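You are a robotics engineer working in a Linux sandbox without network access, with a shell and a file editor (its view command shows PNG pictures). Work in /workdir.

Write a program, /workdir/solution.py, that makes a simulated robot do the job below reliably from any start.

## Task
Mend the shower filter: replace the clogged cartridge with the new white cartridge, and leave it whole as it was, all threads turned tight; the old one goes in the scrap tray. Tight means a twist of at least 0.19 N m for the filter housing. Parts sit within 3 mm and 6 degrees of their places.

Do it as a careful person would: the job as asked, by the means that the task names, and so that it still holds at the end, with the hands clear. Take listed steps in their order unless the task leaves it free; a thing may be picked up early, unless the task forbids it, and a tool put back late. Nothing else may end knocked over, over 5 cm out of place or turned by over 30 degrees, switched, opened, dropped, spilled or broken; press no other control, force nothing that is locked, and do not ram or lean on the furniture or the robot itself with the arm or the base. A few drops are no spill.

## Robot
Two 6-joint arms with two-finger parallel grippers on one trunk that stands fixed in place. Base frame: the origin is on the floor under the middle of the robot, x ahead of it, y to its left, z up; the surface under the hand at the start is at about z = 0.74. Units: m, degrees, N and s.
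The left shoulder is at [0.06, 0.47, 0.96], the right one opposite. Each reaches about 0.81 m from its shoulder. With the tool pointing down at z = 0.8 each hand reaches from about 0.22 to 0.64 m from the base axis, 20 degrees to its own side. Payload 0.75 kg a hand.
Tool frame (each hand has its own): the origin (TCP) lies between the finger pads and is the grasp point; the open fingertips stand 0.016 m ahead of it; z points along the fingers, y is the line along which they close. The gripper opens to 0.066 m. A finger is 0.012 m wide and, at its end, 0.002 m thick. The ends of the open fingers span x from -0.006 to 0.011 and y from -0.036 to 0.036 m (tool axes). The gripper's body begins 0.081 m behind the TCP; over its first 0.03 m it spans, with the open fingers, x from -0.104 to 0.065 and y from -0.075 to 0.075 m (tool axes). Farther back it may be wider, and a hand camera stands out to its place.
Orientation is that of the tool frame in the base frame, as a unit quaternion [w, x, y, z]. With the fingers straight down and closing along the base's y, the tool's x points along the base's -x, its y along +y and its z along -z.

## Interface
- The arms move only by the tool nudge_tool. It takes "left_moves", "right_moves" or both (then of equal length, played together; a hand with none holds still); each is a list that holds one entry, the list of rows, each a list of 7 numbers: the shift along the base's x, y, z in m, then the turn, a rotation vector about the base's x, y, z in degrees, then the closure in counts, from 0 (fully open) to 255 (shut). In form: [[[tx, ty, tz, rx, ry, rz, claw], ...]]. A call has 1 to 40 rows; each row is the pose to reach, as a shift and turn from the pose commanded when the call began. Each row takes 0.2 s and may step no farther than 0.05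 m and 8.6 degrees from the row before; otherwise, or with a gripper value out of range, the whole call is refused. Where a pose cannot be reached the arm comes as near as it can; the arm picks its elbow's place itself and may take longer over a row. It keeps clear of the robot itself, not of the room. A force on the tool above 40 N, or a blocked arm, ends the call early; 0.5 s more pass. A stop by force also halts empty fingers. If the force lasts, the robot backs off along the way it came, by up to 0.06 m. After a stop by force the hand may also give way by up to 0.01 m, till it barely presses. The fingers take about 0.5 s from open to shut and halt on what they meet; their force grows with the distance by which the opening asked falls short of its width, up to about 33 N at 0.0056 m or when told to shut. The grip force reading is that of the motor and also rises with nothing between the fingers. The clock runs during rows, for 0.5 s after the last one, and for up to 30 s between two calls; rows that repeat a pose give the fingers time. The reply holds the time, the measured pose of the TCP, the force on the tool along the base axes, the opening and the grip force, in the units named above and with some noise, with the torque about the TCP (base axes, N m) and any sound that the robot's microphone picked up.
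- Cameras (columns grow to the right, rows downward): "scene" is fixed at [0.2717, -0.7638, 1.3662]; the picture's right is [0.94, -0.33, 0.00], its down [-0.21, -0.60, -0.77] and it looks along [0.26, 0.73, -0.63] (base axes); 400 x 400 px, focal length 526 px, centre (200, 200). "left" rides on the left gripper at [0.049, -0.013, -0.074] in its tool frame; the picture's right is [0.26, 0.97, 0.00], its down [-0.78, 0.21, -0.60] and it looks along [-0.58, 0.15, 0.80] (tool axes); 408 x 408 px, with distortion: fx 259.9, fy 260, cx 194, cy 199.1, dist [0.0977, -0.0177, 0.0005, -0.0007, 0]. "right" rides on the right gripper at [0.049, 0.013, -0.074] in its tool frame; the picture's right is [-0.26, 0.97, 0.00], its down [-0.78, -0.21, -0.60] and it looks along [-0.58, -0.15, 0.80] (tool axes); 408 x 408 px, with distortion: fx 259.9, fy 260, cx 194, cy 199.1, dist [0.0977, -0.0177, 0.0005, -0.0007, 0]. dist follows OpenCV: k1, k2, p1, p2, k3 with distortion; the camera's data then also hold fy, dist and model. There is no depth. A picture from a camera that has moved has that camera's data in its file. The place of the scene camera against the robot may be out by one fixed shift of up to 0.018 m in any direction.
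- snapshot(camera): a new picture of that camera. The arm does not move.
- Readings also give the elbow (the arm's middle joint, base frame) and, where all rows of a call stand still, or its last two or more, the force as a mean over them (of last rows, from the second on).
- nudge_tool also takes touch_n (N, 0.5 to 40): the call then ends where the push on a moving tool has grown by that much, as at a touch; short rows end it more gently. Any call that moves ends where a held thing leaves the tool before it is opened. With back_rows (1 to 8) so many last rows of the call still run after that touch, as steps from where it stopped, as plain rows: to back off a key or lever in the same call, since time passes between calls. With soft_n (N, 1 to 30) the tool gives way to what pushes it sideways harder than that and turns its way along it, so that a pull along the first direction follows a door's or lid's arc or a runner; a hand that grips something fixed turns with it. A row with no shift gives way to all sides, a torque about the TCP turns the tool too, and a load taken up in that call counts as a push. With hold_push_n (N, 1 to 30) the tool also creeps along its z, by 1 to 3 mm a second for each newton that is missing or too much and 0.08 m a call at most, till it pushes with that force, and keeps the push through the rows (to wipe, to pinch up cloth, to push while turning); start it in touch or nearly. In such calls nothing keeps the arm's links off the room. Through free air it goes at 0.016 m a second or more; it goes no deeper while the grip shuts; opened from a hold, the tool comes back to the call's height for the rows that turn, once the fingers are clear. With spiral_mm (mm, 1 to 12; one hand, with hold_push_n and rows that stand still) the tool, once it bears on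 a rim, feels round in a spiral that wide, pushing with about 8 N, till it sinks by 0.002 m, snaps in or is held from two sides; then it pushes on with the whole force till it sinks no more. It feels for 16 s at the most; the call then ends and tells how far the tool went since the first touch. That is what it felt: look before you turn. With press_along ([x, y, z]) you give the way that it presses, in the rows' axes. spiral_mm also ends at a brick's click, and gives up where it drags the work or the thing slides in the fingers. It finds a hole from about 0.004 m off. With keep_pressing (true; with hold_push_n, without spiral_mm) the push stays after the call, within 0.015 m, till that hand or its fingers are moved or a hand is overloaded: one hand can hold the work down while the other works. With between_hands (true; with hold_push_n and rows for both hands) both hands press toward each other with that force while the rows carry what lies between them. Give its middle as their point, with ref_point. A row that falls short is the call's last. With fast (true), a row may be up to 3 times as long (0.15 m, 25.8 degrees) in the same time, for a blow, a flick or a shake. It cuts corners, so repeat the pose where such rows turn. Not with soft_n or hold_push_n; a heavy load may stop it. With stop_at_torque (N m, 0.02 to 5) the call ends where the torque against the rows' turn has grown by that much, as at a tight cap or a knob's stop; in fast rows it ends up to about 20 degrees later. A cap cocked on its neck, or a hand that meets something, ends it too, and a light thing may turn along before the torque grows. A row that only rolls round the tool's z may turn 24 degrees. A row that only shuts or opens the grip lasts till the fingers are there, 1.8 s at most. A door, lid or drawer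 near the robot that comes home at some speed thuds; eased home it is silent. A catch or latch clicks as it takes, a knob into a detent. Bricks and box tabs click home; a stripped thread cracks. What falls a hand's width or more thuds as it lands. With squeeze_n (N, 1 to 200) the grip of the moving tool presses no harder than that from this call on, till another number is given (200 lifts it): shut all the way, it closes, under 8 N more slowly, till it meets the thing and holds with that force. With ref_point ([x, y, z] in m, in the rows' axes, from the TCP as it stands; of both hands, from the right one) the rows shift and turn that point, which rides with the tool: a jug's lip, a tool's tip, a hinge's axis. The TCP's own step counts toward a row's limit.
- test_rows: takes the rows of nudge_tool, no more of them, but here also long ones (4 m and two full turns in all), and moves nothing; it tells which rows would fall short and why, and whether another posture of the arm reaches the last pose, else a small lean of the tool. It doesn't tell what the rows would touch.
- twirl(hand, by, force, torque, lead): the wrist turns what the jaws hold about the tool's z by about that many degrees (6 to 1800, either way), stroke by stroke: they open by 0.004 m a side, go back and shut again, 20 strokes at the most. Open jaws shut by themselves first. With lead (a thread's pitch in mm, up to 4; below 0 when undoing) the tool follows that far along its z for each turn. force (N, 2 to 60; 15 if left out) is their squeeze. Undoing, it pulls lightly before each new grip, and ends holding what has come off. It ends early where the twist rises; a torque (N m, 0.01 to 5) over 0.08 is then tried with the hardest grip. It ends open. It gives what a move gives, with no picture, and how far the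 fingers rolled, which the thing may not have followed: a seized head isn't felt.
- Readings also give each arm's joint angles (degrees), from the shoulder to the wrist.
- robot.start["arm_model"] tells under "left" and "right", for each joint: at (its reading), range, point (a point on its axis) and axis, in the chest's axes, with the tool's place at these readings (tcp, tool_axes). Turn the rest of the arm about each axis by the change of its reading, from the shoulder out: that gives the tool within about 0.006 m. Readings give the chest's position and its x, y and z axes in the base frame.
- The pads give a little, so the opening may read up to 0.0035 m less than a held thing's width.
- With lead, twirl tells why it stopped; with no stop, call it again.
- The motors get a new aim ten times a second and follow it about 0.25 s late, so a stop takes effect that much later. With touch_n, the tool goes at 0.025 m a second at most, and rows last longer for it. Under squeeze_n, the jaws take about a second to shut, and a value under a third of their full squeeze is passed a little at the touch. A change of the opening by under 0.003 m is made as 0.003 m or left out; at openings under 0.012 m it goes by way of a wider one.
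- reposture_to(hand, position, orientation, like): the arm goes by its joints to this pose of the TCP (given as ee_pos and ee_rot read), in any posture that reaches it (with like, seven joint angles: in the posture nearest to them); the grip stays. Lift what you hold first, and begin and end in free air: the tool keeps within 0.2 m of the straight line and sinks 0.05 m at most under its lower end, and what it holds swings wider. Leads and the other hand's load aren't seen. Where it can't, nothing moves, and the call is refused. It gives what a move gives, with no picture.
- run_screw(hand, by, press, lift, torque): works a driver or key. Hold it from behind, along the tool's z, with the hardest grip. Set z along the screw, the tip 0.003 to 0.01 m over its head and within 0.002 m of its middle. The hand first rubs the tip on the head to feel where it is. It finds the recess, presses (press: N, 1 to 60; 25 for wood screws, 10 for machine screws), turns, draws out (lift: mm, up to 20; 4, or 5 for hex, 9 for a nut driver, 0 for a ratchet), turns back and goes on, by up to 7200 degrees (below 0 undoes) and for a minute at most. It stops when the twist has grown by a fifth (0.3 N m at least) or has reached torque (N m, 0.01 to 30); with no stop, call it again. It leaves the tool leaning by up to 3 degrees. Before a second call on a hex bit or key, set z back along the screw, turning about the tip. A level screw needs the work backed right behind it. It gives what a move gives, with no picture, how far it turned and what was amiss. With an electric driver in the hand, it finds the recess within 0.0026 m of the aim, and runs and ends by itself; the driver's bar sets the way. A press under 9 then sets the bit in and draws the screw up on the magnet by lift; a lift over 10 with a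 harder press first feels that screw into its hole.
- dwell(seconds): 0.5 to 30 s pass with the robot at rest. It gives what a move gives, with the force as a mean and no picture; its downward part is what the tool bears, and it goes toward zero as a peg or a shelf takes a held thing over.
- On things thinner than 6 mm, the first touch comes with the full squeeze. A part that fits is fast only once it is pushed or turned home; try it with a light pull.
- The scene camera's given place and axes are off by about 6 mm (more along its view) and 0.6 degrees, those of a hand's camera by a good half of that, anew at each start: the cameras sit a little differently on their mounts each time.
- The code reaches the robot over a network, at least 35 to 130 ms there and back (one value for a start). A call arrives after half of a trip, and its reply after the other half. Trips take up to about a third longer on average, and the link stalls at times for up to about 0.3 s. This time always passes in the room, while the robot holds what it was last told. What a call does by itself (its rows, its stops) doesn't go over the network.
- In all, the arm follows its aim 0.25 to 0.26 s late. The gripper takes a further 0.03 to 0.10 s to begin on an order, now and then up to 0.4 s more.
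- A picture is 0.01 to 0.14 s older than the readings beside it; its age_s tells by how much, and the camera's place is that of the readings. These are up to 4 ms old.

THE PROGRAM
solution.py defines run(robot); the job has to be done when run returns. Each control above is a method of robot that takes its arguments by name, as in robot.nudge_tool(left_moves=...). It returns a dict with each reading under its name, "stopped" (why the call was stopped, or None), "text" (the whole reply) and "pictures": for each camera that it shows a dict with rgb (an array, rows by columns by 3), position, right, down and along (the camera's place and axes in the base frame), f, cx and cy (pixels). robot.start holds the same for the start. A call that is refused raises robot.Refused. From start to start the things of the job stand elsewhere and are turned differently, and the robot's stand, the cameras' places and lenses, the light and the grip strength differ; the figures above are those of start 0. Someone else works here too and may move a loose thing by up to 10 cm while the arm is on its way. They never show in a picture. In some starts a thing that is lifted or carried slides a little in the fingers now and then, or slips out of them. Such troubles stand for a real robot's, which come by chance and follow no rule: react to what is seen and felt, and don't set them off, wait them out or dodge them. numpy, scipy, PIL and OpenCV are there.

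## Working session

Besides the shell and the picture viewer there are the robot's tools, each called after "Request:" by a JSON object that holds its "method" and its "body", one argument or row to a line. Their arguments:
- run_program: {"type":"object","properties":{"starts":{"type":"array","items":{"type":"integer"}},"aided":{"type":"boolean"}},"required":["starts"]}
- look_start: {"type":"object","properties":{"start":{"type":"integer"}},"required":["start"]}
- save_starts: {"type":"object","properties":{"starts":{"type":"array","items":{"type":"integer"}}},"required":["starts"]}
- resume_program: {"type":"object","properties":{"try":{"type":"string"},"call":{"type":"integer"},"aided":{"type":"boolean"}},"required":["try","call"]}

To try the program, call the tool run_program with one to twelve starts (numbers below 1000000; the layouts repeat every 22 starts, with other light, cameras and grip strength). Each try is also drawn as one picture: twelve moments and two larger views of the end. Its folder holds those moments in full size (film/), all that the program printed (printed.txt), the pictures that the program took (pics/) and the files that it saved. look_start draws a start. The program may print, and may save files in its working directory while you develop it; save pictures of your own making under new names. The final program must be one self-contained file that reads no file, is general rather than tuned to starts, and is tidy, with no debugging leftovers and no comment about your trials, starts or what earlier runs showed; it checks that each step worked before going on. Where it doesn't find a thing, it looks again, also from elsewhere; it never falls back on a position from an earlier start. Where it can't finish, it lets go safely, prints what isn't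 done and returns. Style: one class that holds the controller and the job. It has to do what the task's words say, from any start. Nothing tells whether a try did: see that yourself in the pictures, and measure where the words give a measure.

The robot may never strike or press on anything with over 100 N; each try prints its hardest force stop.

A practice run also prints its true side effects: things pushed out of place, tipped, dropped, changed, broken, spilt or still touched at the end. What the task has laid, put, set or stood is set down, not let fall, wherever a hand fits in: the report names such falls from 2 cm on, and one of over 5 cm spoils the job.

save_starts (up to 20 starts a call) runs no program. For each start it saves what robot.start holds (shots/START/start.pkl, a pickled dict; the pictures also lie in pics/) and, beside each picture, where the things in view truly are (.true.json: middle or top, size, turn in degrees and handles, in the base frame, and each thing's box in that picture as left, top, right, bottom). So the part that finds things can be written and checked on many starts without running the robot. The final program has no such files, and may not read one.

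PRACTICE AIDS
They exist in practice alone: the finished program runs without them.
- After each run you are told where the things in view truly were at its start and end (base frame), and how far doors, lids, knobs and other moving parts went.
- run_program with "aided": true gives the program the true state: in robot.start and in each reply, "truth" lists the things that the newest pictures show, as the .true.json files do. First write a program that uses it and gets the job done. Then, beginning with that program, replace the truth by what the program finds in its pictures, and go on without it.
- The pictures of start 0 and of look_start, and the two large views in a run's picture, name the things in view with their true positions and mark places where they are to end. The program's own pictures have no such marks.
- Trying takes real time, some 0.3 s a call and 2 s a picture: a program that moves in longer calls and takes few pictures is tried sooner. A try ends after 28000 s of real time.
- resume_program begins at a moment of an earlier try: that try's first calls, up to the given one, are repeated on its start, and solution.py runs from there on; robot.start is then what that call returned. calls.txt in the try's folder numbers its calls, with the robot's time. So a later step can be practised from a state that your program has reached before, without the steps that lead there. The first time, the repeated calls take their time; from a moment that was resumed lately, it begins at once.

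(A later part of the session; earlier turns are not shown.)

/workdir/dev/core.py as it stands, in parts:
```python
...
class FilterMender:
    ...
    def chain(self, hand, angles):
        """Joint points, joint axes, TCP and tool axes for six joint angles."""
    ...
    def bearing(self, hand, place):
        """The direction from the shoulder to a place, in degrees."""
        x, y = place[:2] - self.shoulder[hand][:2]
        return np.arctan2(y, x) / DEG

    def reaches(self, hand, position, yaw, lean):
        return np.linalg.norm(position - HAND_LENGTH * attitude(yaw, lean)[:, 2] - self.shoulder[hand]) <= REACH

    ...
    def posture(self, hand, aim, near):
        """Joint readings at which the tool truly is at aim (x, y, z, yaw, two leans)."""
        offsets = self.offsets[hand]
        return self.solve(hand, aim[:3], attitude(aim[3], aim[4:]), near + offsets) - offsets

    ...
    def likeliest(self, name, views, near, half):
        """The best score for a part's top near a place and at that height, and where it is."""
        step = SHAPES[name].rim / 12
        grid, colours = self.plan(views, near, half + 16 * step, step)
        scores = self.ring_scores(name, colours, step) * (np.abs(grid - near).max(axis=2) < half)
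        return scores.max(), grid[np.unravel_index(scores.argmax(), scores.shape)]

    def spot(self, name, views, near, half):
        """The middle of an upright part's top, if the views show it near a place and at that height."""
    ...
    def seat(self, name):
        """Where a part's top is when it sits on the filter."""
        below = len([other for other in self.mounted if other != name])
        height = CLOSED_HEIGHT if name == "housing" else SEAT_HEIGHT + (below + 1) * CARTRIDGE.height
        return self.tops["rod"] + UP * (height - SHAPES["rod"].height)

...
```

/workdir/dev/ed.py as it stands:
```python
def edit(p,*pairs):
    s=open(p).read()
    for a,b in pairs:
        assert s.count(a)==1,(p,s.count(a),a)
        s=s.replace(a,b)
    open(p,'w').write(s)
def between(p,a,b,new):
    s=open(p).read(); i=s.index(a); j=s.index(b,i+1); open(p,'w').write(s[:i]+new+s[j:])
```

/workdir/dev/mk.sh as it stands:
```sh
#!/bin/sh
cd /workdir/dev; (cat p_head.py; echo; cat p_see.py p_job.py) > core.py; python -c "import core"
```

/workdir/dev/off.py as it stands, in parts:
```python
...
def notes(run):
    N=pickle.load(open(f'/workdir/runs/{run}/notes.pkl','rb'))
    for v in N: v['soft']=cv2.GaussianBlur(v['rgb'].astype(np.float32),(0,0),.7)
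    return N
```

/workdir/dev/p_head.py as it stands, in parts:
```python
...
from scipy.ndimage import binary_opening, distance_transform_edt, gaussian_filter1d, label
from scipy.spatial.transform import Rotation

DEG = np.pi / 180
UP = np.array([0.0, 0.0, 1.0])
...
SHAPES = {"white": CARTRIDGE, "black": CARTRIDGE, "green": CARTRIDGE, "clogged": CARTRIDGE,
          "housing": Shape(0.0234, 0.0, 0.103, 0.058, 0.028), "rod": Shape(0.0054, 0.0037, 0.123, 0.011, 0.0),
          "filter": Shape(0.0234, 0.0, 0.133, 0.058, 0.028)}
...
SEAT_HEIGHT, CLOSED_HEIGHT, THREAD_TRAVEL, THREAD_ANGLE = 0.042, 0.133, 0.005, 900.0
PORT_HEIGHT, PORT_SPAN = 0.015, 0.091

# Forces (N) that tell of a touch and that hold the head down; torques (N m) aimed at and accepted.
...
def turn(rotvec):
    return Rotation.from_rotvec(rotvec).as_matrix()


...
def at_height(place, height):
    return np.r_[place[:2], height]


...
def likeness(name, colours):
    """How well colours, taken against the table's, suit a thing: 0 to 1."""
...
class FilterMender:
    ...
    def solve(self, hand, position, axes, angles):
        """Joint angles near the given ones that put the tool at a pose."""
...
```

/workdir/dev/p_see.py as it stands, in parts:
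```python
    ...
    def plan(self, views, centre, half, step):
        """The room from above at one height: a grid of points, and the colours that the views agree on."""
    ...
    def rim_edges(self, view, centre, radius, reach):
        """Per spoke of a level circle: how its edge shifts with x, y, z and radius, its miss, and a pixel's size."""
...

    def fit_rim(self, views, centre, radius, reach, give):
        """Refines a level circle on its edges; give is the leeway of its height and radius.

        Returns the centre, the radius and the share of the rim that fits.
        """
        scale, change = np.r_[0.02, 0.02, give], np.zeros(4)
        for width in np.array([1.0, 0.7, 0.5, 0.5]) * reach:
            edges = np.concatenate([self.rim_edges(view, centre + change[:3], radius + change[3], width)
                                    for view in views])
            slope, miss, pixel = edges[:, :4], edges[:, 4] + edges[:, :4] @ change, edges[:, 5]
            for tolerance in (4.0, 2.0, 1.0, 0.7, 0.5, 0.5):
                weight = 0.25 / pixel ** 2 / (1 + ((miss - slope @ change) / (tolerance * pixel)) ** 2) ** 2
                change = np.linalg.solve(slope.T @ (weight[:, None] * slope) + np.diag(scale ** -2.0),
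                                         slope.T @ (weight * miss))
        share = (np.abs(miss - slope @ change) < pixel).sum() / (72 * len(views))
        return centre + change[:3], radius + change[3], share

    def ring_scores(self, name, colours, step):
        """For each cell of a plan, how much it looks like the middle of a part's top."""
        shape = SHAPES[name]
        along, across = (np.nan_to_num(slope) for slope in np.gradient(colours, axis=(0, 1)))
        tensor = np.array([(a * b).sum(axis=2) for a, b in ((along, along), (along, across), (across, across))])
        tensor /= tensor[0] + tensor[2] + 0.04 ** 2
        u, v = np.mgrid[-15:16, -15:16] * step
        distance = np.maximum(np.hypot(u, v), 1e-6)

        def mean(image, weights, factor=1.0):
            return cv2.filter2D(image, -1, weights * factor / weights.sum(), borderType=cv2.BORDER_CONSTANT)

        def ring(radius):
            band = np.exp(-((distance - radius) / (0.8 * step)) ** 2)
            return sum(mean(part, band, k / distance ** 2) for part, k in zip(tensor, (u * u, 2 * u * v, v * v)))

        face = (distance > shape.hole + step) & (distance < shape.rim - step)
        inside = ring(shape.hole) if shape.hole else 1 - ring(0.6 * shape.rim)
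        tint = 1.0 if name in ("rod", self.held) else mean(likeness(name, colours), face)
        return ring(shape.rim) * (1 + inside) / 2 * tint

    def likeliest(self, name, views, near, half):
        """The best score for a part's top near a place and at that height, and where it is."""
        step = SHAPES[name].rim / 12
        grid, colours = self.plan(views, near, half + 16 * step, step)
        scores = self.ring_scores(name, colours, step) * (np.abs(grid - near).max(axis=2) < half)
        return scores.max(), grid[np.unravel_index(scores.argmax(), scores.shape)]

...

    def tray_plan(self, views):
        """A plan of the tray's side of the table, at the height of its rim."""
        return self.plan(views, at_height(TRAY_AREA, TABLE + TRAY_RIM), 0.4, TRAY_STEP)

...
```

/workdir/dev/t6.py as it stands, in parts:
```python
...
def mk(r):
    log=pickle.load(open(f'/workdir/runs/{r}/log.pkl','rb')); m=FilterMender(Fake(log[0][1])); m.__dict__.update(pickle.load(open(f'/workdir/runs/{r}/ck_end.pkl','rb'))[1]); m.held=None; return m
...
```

View /workdir/dev/v.png

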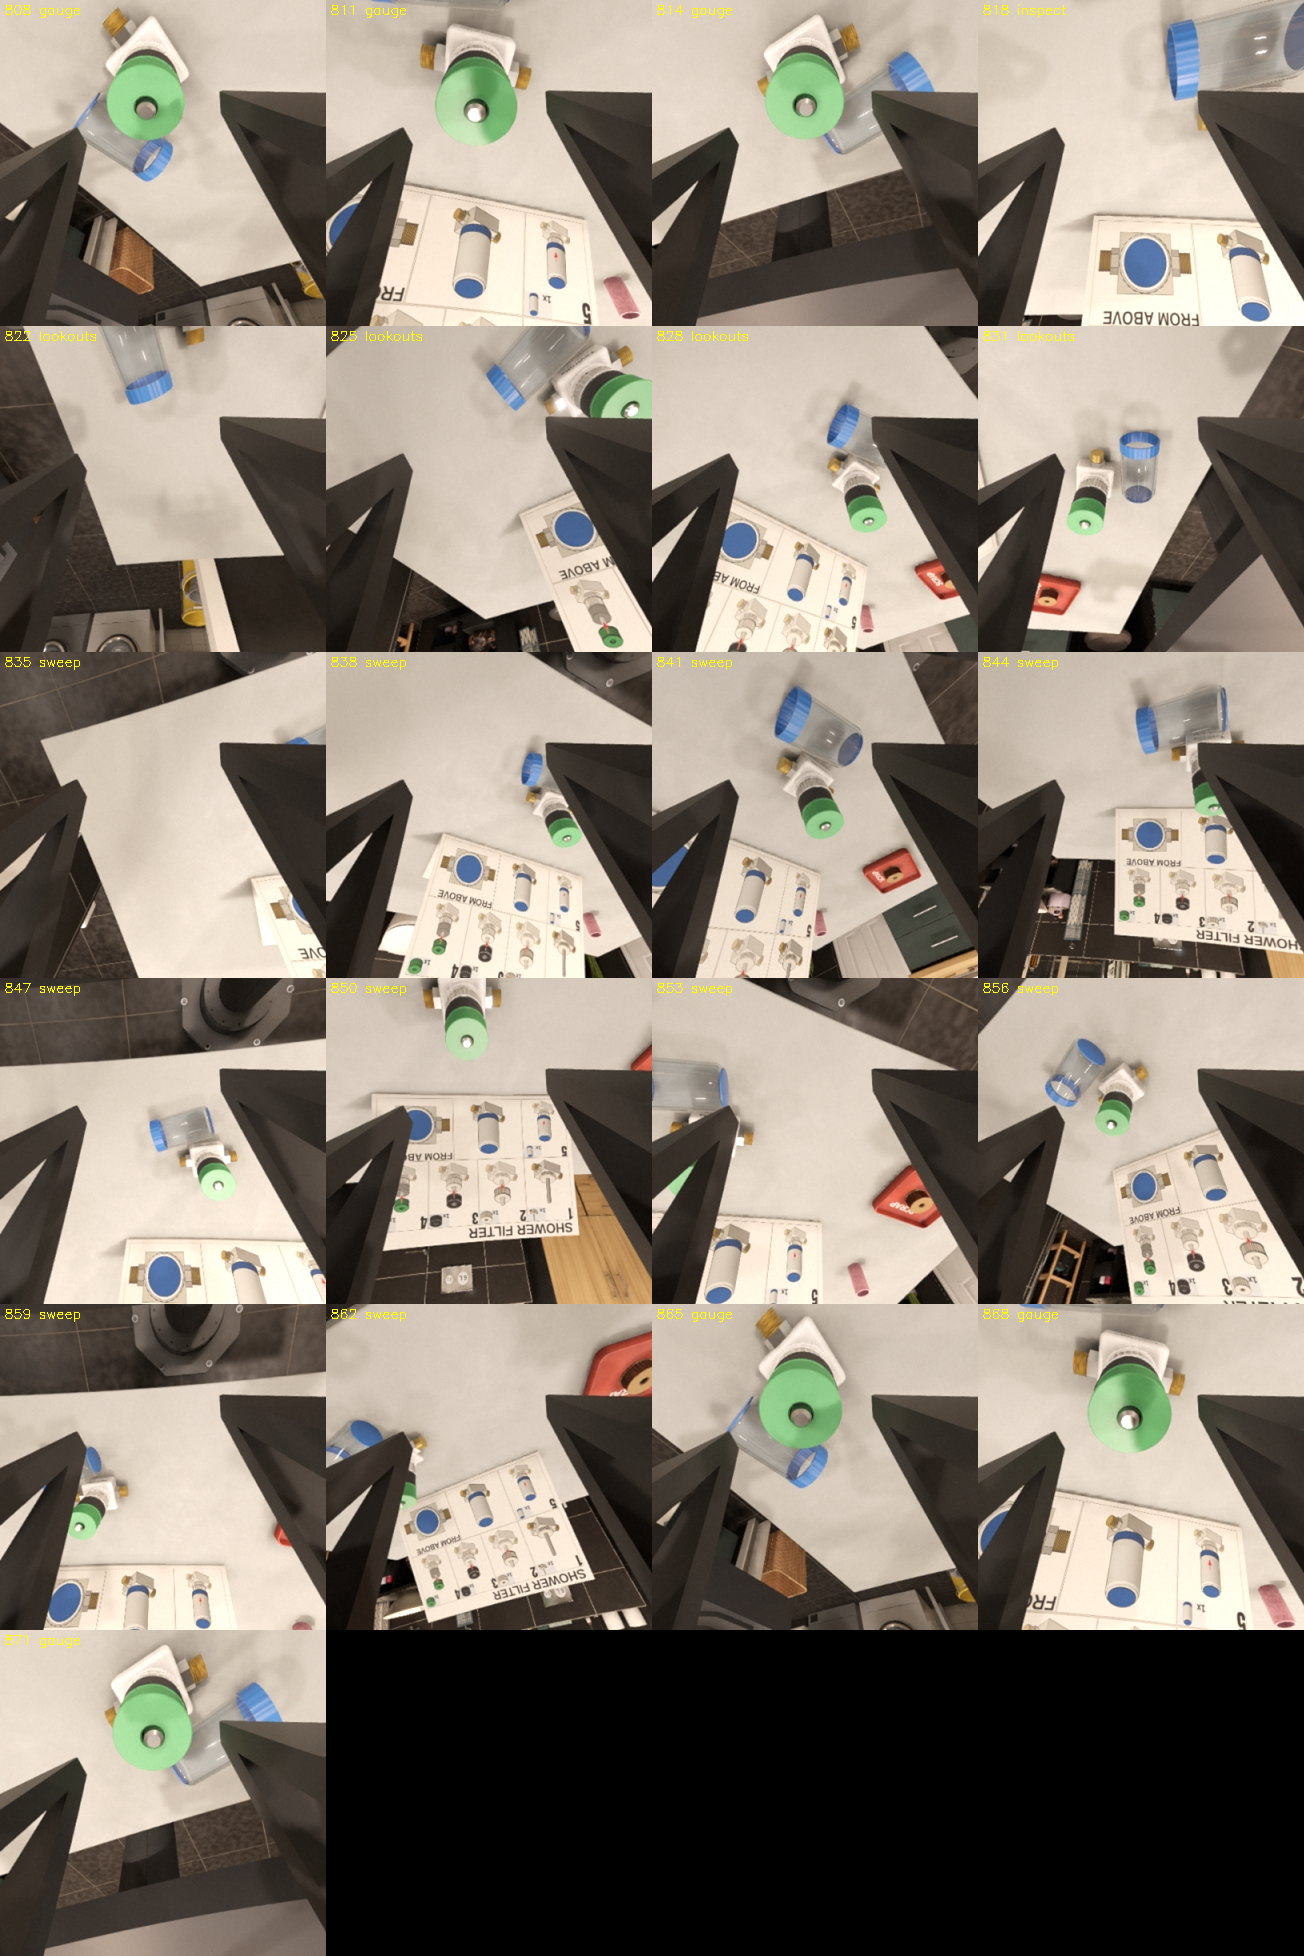

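```bash
cd /workdir/dev; cat > t11.py <<'EOF'
from t6 import *
m=mk('022_start41'); h='right'
home=m.posture(h,np.r_[REST[h],0,0,0],np.radians([7.6,-5.2,97.3,0,88.7,7.5]))
def path(goal):
    a=home; s=np.r_[REST[h],0,0,0]; least=999
    for k in np.linspace(0,1,15): a=m.posture(h,s+k*(goal-s),a); least=min(least,a[4]/DEG)
    p,R=m.chain(h,a+m.offsets[h])[2:]
    return (a/DEG).round().astype(int),round(least),round(np.linalg.norm(p-goal[:3])*1e3)
for pitch,z in ((45,.77),(-45,.815),(-45,.88),(-30,.765)):
  for r in (.36,.45,.52):
    p=np.r_[m.shoulder[h][:2]+r*np.array([np.cos(.4),np.sin(.4)]),z]; b=m.bearing(h,p)
    print(pitch,z,r)
    for d in (0,30,60,90,120,140):
        if m.reaches(h,p,b+d,(0,-pitch)): print('   ',d,*path(np.r_[p,b+d,0,-pitch]))
EOF
python t11.py
python - <<'EOF'
import sys; sys.path.insert(0,'/workdir/dev')
from t6 import *
# in-hand offsets on all stored views, with a search over slides
import glob
for d in sorted(glob.glob('/workdir/runs/02[012]_*')):
    r=d.split('/')[-1]
    try: m=mk(r); N=[v for v in notes(r) if v['tag'].startswith('offset_in_hand')]
    except Exception as e: continue
    o=[]
    for v in N:
        m.held=v['held']; tcp=v['pose'][0]; sh=SHAPES[m.held]
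        c=[m.likeliest(m.held,[v],tcp+UP*(sh.depth-s),.005) for s in np.arange(-.004,.021,.004)]
        sc,due=max(c,key=lambda x:x[0]); t=m.spot(m.held,[v],due,.005)
        o.append(f"{m.held[0]} {m.score[0]:.2f}/{m.score[1]:.2f} "+('None' if t is None else str(((t-tcp-UP*sh.depth)*1e3).round().astype(int))))
    print(r[9:],' | '.join(o))
EOF
```

```text
45 0.77 0.36
    0 [  23   24  148 -180   41  177] 8 0
    30 [   6   25  142  123   41 -168] 18 0
    60 [   0   30  128   76   50 -152] 33 0
    90 [   2   36  111   48   66 -149] 44 0
    120 [   7   43   95   31   82 -155] 52 0
    140 [  12   47   87   20   91 -162] 56 0
45 0.77 0.45
    0 [  23   29  129 -180   27  177] 6 0
    30 [  11   31  123  111   34 -149] 20 0
    60 [   5   38  108   69   52 -135] 34 0
    90 [   6   46   88   46   73 -136] 45 0
    120 [  10   56   66   31   95 -145] 53 0
    140 [  14   63   52   22  108 -154] 56 0
45 0.77 0.52
    0 [  23   36  113 -180   17  177] 6 0
    30 [  13   38  107   96   31 -129] 21 0
    60 [   8   45   90   62   54 -122] 36 0
    90 [   8   57   65   45   81 -126] 47 0
-45 0.815 0.36
    0 [ 23  45  80   0 104  -3] 87 0
    30 [ 31  43  84 -15  99 -20] 87 0
    60 [ 39  37  96 -29  87 -33] 87 0
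    90 [ 44  29 112 -45  71 -42] 71 0
    120 [ 46  21 129 -68  53 -43] 53 0
    140 [ 43  17 139 -93  41 -38] 41 0
-45 0.815 0.45
    30 [ 30  61  47 -17 117 -26] 87 0
    60 [ 36  51  67 -31  99 -42] 87 0
    90 [ 40  40  89 -44  77 -53] 77 0
    120 [ 41  31 109 -63  54 -57] 54 0
    140 [ 38  26 120 -83  39 -55] 39 0
-45 0.815 0.52
    90 [ 38  52  66 -43  84 -62] 84 0
    120 [ 38  40  91 -58  57 -69] 57 0
    140 [ 35  34 103 -73  39 -70] 39 0
-45 0.88 0.36
    0 [ 23  38  78   0 112  -3] 87 0
    30 [ 31  36  83 -15 107 -22] 87 0
    60 [ 39  29  95 -29  95 -38] 87 0
    90 [ 44  20 111 -43  78 -49] 78 0
    120 [ 46  10 128 -59  58 -57] 58 0
    140 [ 43   4 137 -74  43 -61] 43 0
-45 0.88 0.45
    30 [ 30  56  45 -18 124 -29] 87 0
    60 [ 36  45  66 -31 105 -47] 87 0
    90 [ 40  33  88 -43  83 -59] 83 0
    120 [ 41  22 108 -57  59 -68] 59 0
    140 [ 38  16 119 -69  42 -73] 42 0
-45 0.88 0.52
    90 [ 38  46  64 -43  90 -68] 87 0
    120 [ 38  32  90 -53  62 -77] 62 0
    140 [ 35  25 102 -62  43 -84] 43 0
-30 0.765 0.36
    0 [23 41 92  0 80 -3] 78 0
    30 [ 29  40  95 -12  77 -20] 76 0
    60 [ 35  36 104 -24  67 -35] 67 0
    90 [ 38  31 115 -39  54 -47] 54 0
    120 [ 39  25 127 -59  38 -55] 38 0
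    140 [ 36  23 134 -80  27 -54] 27 0
-30 0.765 0.45
    0 [23 56 61  0 96 -3] 82 0
    30 [ 28  54  65 -12  92 -24] 82 0
    60 [ 33  48  77 -23  79 -43] 79 0
    90 [ 35  41  92 -34  62 -58] 62 0
    120 [ 35  35 106 -48  43 -72] 43 0
    140 [ 33  31 114 -59  30 -81] 30 0
-30 0.765 0.52
    60 [ 32  63  47 -23  93 -50] 84 0
    90 [ 34  52  69 -32  72 -67] 72 0
    120 [ 33  44  87 -41  50 -84] 50 0
    140 [ 31  40  96 -45  35 -98] 35 0
23 
24 w 0.61/0.81 [ 0  0 -1] | b 0.57/0.75 [ 2  0 -1] | g 0.64/0.67 [ 0  0 -1] | h 0.57/0.69 [-1  0  0]
26 
27 w 0.66/0.69 [ 0  0 -1] | b 0.56/0.74 [ 2  0 -1] | g 0.65/0.67 [1 0 1] | h 0.49/0.76 [ 0  0 -1]
28 w 0.62/0.68 [ 0  0 -2] | w 0.58/0.67 [ 0  0 -2] | w 0.59/0.65 [ 1  0 -1] | w 0.58/0.60 [ 1  0 -1] | w 0.60/0.67 [1 0 0] | w 0.60/0.68 [0 0 0] | w 0.59/0.62 [ 0  0 -1] | w 0.59/0.62 [ 0  0 -1]
29 
30 
31 w 0.65/0.78 [ 1  0 -1] | b 0.51/0.57 [1 0 0] | g 0.68/0.76 [1 0 0] | h 0.55/0.61 [ 1  0 -1]
32 
33 w 0.58/0.58 [0 0 0] | b 0.59/0.67 [ 2  1 -2] | g 0.65/0.60 [ 1  0 -1] | h 0.57/0.83 [ 0  0 -2]
34 w 0.69/0.81 [-1  1 -1] | b 0.53/0.32 [-4  4  4] | g 0.69/0.78 [0 1 1] | h 0.56/0.69 [0 1 0]
35 
23 w 0.59/0.75 [ 0  0 -1] | b 0.60/0.58 [ 0  0 -1] | g 0.68/0.81 [-1  0  0] | h 0.50/0.62 [0 0 1]
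26 w 0.71/0.79 [-1  0  0] | b 0.66/0.62 [ 1  0 -2] | g 0.72/0.72 [-1  0  0] | h 0.52/0.67 [0 0 0]
27 w 0.64/0.81 [ 0 -1 -1] | b 0.59/0.71 [2 0 1] | g 0.63/0.68 [ 0  0 -1] | g 0.63/0.67 [ 0  0 -1] | h 0.54/0.78 [ 0  0 -2] | h 0.53/0.74 [0 0 2]
28 w 0.55/0.64 [ 1  0 -1] | b 0.55/0.78 [1 0 0] | g 0.63/0.79 [ 2  1 -1] | h 0.57/0.74 [ 0 -1  1] | h 0.58/0.79 [0 0 1]
29 w 0.68/0.69 [0 0 0] | b 0.51/0.54 [ 1 -1 -2] | g 0.65/0.72 [-1  0 -1] | h 0.56/0.69 [2 0 0]
30 w 0.68/0.53 [ 1  0 -1] | b 0.62/0.74 [ 1  1 -2] | g 0.68/0.69 [ 0  0 -1] | h 0.63/0.51 [ 1  4 -7]
32 w 0.64/0.79 [-1  0  0] | b 0.63/0.72 [-2  1 -1] | g 0.71/0.83 [-1  0  1] | h 0.49/0.64 [-1 -1 -1]
35 w 0.57/0.68 [-1  0  0] | b 0.52/0.82 [ 2  0 -2] | g 0.61/0.69 [ 0  0 -2] | h 0.53/0.49 [-1  0  0]
36 w 0.67/0.56 [ 0  0 -2] | b 0.64/0.69 [ 1  0 -1] | g 0.73/0.58 [1 0 0]
37 w 0.55/0.61 [ 0  0 -1] | b 0.56/0.81 [1 0 0] | g 0.63/0.75 [ 1  0 -2] | h 0.56/0.64 [0 0 1]
38 
39 w 0.68/0.81 [0 0 1] | b 0.58/0.74 [ 0  0 -1] | g 0.69/0.79 [ 0  0 -1] | h 0.59/0.19 [ 8 -3 -5]
40 w 0.66/0.75 [1 0 0] | b 0.58/0.76 [ 2 -2 -1] | g 0.68/0.83 [0 1 0] | h 0.60/0.82 [1 1 0]
41 w 0.61/0.58 [ 1  0 -2] | b 0.56/0.61 [ 1  0 -2] | g 0.68/0.75 [0 0 0] | h 0.51/0.64 [0 1 0] | h 0.58/0.72 [ 1  0 -7]
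42 
43 w 0.69/0.78 [ 1 -1 -1] | b 0.60/0.72 [ 0 -1 -2] | g 0.66/0.69 [1 0 0] | h 0.52/0.50 [1 0 0]
44 w 0.62/0.78 [-1  0  0] | b 0.63/0.71 [ 2  0 -1] | g 0.68/0.68 [-1  0  0] | h 0.59/0.75 [-1  0  2]
45 w 0.67/0.74 [-1  0  0] | b 0.63/0.61 [ 2 -1 -2] | g 0.69/0.78 [-1  0  0] | h 0.46/0.60 [-1  0  1]
46 w 0.60/0.62 [ 0  0 -1] | b 0.57/0.76 [ 2  0 -2] | g 0.61/0.65 [0 0 1] | h 0.60/0.81 [ 1  0 -1]
47 w 0.68/0.89 [0 2 0] | b 0.72/0.76 [-1  3 -1] | g 0.73/0.82 [0 1 0] | h 0.54/0.72 [1 1 2]
48 w 0.66/0.72 [-2  0  0] | b 0.59/0.60 [-1  0 -1] | g 0.70/0.75 [ 1  0 -1] | h 0.53/0.71 [-1  0 -1]
49 w 0.66/0.60 [ 1  0 -4] | b 0.59/0.69 [ 2  0 -1] | g 0.65/0.67 [0 1 0] | h 0.54/0.71 [ 0  0 -1]
50 w 0.59/0.58 [1 0 0] | b 0.55/0.78 [ 2  0 -2] | g 0.59/0.71 [ 1  0 -1] | h 0.54/0.75 [-2  0  1]
51 w 0.66/0.85 [-1  0 -1] | b 0.52/0.60 [-1  0 -3] | g 0.67/0.72 [0 0 0] | h 0.51/0.56 [-1  0 -1]
```

```bash
cd /workdir/dev; cat > e5.py <<'EOF'
from ed import *
edit('p_head.py',
 ('from scipy.spatial.transform import Rotation','from scipy.spatial import KDTree\nfrom scipy.spatial.transform import Rotation'),
 ('''PORT_HEIGHT, PORT_SPAN = 0.015, 0.091
''','''CLEARANCE = 0.03

# Coloured marks that tell how a thing lies: their height, and their places along and across it.
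MARKS = {"brass": (0.015, [[0.0455, 0.0], [-0.0455, 0.0]]),
         "housing": (0.03, [[0.044, 0.027], [0.044, -0.027], [-0.051, 0.015], [-0.051, -0.015]]),
         **dict.fromkeys(("black", "green", "clogged"),
                         (0.0235, [[along, across] for along in (-0.01, 0.01) for across in (-0.021, 0.021)]))}

# The pitch at which a fallen part is gripped, to stand upright after a quarter turn.
RIGHTING = 50
'''),
)
between('p_see.py','    def likeliest(','    def tray_plan(','''    def window(self, grid, near, half):
        """The cells of a plan that are near a place and clear of the leaflet's drawings."""
        clear = KDTree(self.leaflet).query(grid, distance_upper_bound=0.04)[0] > 0.03
        return clear & (np.abs(grid[..., :2] - near[:2]).max(axis=2) < half)

    def spot(self, name, views, places, half):
        """The middle of an upright part's top, if the views show it near one of the places and at that height."""
        rim = SHAPES[name].rim
        best, best_score, step = None, 0.4, rim / 12
        self.score = 0, 0
        for near in np.reshape(places, (-1, 3)):
            grid, colours = self.plan(views, near, half + 16 * step, step)
            scores = self.ring_scores(name, colours, step) * self.window(grid, near, half)
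            if scores.max() > 0.25:
                rough = grid[np.unravel_index(scores.argmax(), scores.shape)]
                top, share = self.fit_rim(views, rough, rim)
                self.score = max(self.score, (scores.max() * (0.5 + share), share))
                if scores.max() * (0.5 + share) > best_score:
                    best, best_score = top, scores.max() * (0.5 + share)
        return best

    def spot_marks(self, name, views, near, half, least=0.15):
        """The middle and heading at which a thing's marks best fit the views, or None."""
        (height, marks), step = MARKS[name], 0.0015
        plans = [self.plan([view], at_height(near, self.table + height), half + 0.06, step) for view in views]
        shown = np.sum([np.isfinite(colours[..., 0]) for _, colours in plans], axis=0)
        tint = np.sum([likeness(name, colours) for _, colours in plans], axis=0) / np.maximum(shown, 1)
        tint = cv2.GaussianBlur(tint, (0, 0), 0.005 / step) ** (1 / len(marks))
        grid, best = plans[0][0], (0.0, None, None)
        window = self.window(grid, near, half)
        for heading in range(0, 360, 2):
            shifts = np.round(marks @ turn(UP * heading * DEG)[:2, :2].T / step).astype(int)
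            scores = np.prod([np.roll(tint, -shift, (0, 1)) for shift in shifts], axis=0) * window
            if scores.max() > best[0]:
                best = scores.max(), grid[np.unravel_index(scores.argmax(), scores.shape)], heading
        self.score = best[0], 0
        return best[1:] if best[0] > least else None

''')
between('p_see.py','    def fit_rim(','    def ring_scores(','''    def fit_rim(self, views, centre, radius):
        """Refines a level circle on its edges; gives its centre and the share of it that fits."""
        scale, change = np.array([0.02, 0.02, 0.003, 0.0002]), np.zeros(4)
        for width in np.array([1.0, 0.7, 0.5, 0.5]) * min(0.004, radius / 4):
            edges = np.concatenate([self.rim_edges(view, centre + change[:3], radius + change[3], width)
                                    for view in views])
            slope, miss, pixel = edges[:, :4], edges[:, 4] + edges[:, :4] @ change, edges[:, 5]
            for tolerance in (4.0, 2.0, 1.0, 0.7, 0.5, 0.5):
                weight = 0.25 / pixel ** 2 / (1 + ((miss - slope @ change) / (tolerance * pixel)) ** 2) ** 2
                change = np.linalg.solve(slope.T @ (weight[:, None] * slope) + np.diag(scale ** -2.0),
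                                         slope.T @ (weight * miss))
        return centre + change[:3], (np.abs(miss - slope @ change) < pixel).sum() / (72 * len(views))

''')
EOF
python e5.py; ./mk.sh; cat > t12.py <<'EOF'
from t6 import *
import time
for r,a,b in (('022_start41',819,831),('022_start41',832,862),('021_start36',600,612),('021_start36',613,645)):
    m=mk(r); V=[v for v in notes(r) if a<=v['call']<=b and v['tag'].split()[0] in('lookouts','sweep')]; t=V[-1]['truth']['filter housing']; th=V[-1]['truth']['filter head']
    off=m.tops['rod'][:2]-th['centre'][:2]
    t0=time.time(); s=m.spot('housing',V,[m.seat('housing'),at_height(m.tops['rod'],m.table+.103)],.35); print(r,len(V),'upright',s,m.score,round(time.time()-t0,1))
    t0=time.time(); x=m.spot_marks('housing',V,m.tops['rod'],.35); print('  lying',x,m.score,'true',t['centre'],'err',(x[0][:2]-off-t['centre'][:2])*1e3,round(time.time()-t0,1),t.keys())
    for n in ('black','green','clogged'): print('  ',n,m.spot_marks(n,V,m.tops['rod'],.35,0),m.score)
EOF
python t12.py
python - <<'EOF'
import sys; sys.path.insert(0,'/workdir/dev')
from t6 import *
for r in ('020_start34','021_start39','021_start30','022_start41','022_start49'):
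    m=mk(r); N=[v for v in notes(r) if v['tag'].startswith('offset_in_hand')]
    o=[]
    for v in N:
        m.held=v['held']; tcp=v['pose'][0]; sh=SHAPES[m.held]
        t=m.spot(m.held,[v],[tcp+UP*(sh.depth-s) for s in np.arange(-.004,.021,.004)],.005)
        o.append(f"{m.held[0]} {m.score[0]:.2f}/{m.score[1]:.2f} "+('None' if t is None else str(((t-tcp-UP*sh.depth)*1e3).round().astype(int))))
    print(r[9:],' | '.join(o))
EOF
```

```text
022_start41 4 upright None (np.float64(0.27933950153075987), np.float64(0.12152777777777778)) 0.6
  lying (array([ 0.7506, -0.2987,  0.7674]), 6) (np.float64(0.8840593780133668), 0) true [0.406, -0.258, 0.77] err [330.5 -40. ] 1.4 dict_keys(['name', 'centre', 'size', 'yaw', 'tilt', 'foot_top_z'])
   black (array([0.1341, 0.0748, 0.7609]), 20) (np.float64(0.9998717104293564), 0)
   green (array([ 0.5271, -0.1322,  0.7609]), 62) (np.float64(0.9954679384055463), 0)
   clogged (array([0.2541, 0.0628, 0.7609]), 100) (np.float64(0.9996727642029557), 0)
022_start41 10 upright None (np.float64(0.27777002524170613), np.float64(0.1736111111111111)) 0.8
  lying (array([ 0.4191, -0.2597,  0.7674]), 286) (np.float64(0.7320120486837253), 0) true [0.406, -0.258, 0.77] err [-1. -1.] 2.5 dict_keys(['name', 'centre', 'size', 'yaw', 'tilt', 'foot_top_z'])
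   black (array([ 0.2031, -0.4562,  0.7609]), 168) (np.float64(0.9969255660189934), 0)
   green (array([ 0.5196, -0.2027,  0.7609]), 178) (np.float64(0.45436692976682896), 0)
   clogged (array([ 0.2271, -0.0392,  0.7609]), 264) (np.float64(0.8851109858945823), 0)
021_start36 4 upright None (np.float64(0.36597922568519914), np.float64(0.14583333333333334)) 0.5
  lying (array([ 0.3494, -0.3095,  0.7702]), 86) (np.float64(0.7970644396836875), 0) true [0.348, -0.314, 0.77] err [ 3.  -3.5] 1.5 dict_keys(['name', 'centre', 'size', 'yaw', 'tilt', 'foot_top_z'])
   black (array([ 0.0944, -0.0995,  0.7637]), 80) (np.float64(0.9999979585540861), 0)
   green (array([ 0.4634, -0.0455,  0.7637]), 160) (np.float64(0.9406727544264586), 0)
   clogged (array([0.2144, 0.118 , 0.7637]), 152) (np.float64(0.9999376020493712), 0)
021_start36 10 upright None (np.float64(0.39571761737267175), np.float64(0.19722222222222222)) 0.8
  lying (array([ 0.3479, -0.305 ,  0.7702]), 84) (np.float64(0.7799150071229398), 0) true [0.348, -0.314, 0.77] err [1.5 1. ] 2.5 dict_keys(['name', 'centre', 'size', 'yaw', 'tilt', 'foot_top_z'])
   black (array([ 0.2009, -0.4655,  0.7637]), 168) (np.float64(0.9957204877987659), 0)
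   green (array([ 0.4799, -0.1325,  0.7637]), 32) (np.float64(0.4830537789607567), 0)
   clogged (array([0.2354, 0.0655, 0.7637]), 178) (np.float64(0.9356764967344768), 0)
34 w 0.88/0.81 [-1  1 -1] | b 0.65/0.68 [-1  0 -1] | g 0.90/0.78 [0 1 1] | h 0.68/0.69 [0 1 0]
39 w 0.88/0.81 [0 0 1] | b 0.76/0.74 [ 0  0 -1] | g 0.88/0.79 [ 0  0 -1] | h 0.55/0.61 [0 0 1]
30 w 0.67/0.53 [ 1  0 -1] | b 0.79/0.74 [ 1  1 -2] | g 0.83/0.69 [ 0  0 -1] | h 0.65/0.51 [ 1  4 -7]
41 w 0.68/0.62 [ 0  0 -2] | b 0.68/0.61 [ 1  0 -2] | g 0.85/0.75 [0 0 0] | h 0.59/0.64 [0 0 0] | h 0.69/0.72 [ 1  0 -7]
49 w 0.77/0.60 [ 1  0 -4] | b 0.70/0.69 [ 2  0 -1] | g 0.78/0.65 [0 1 0] | h 0.67/0.68 [0 0 0]
```

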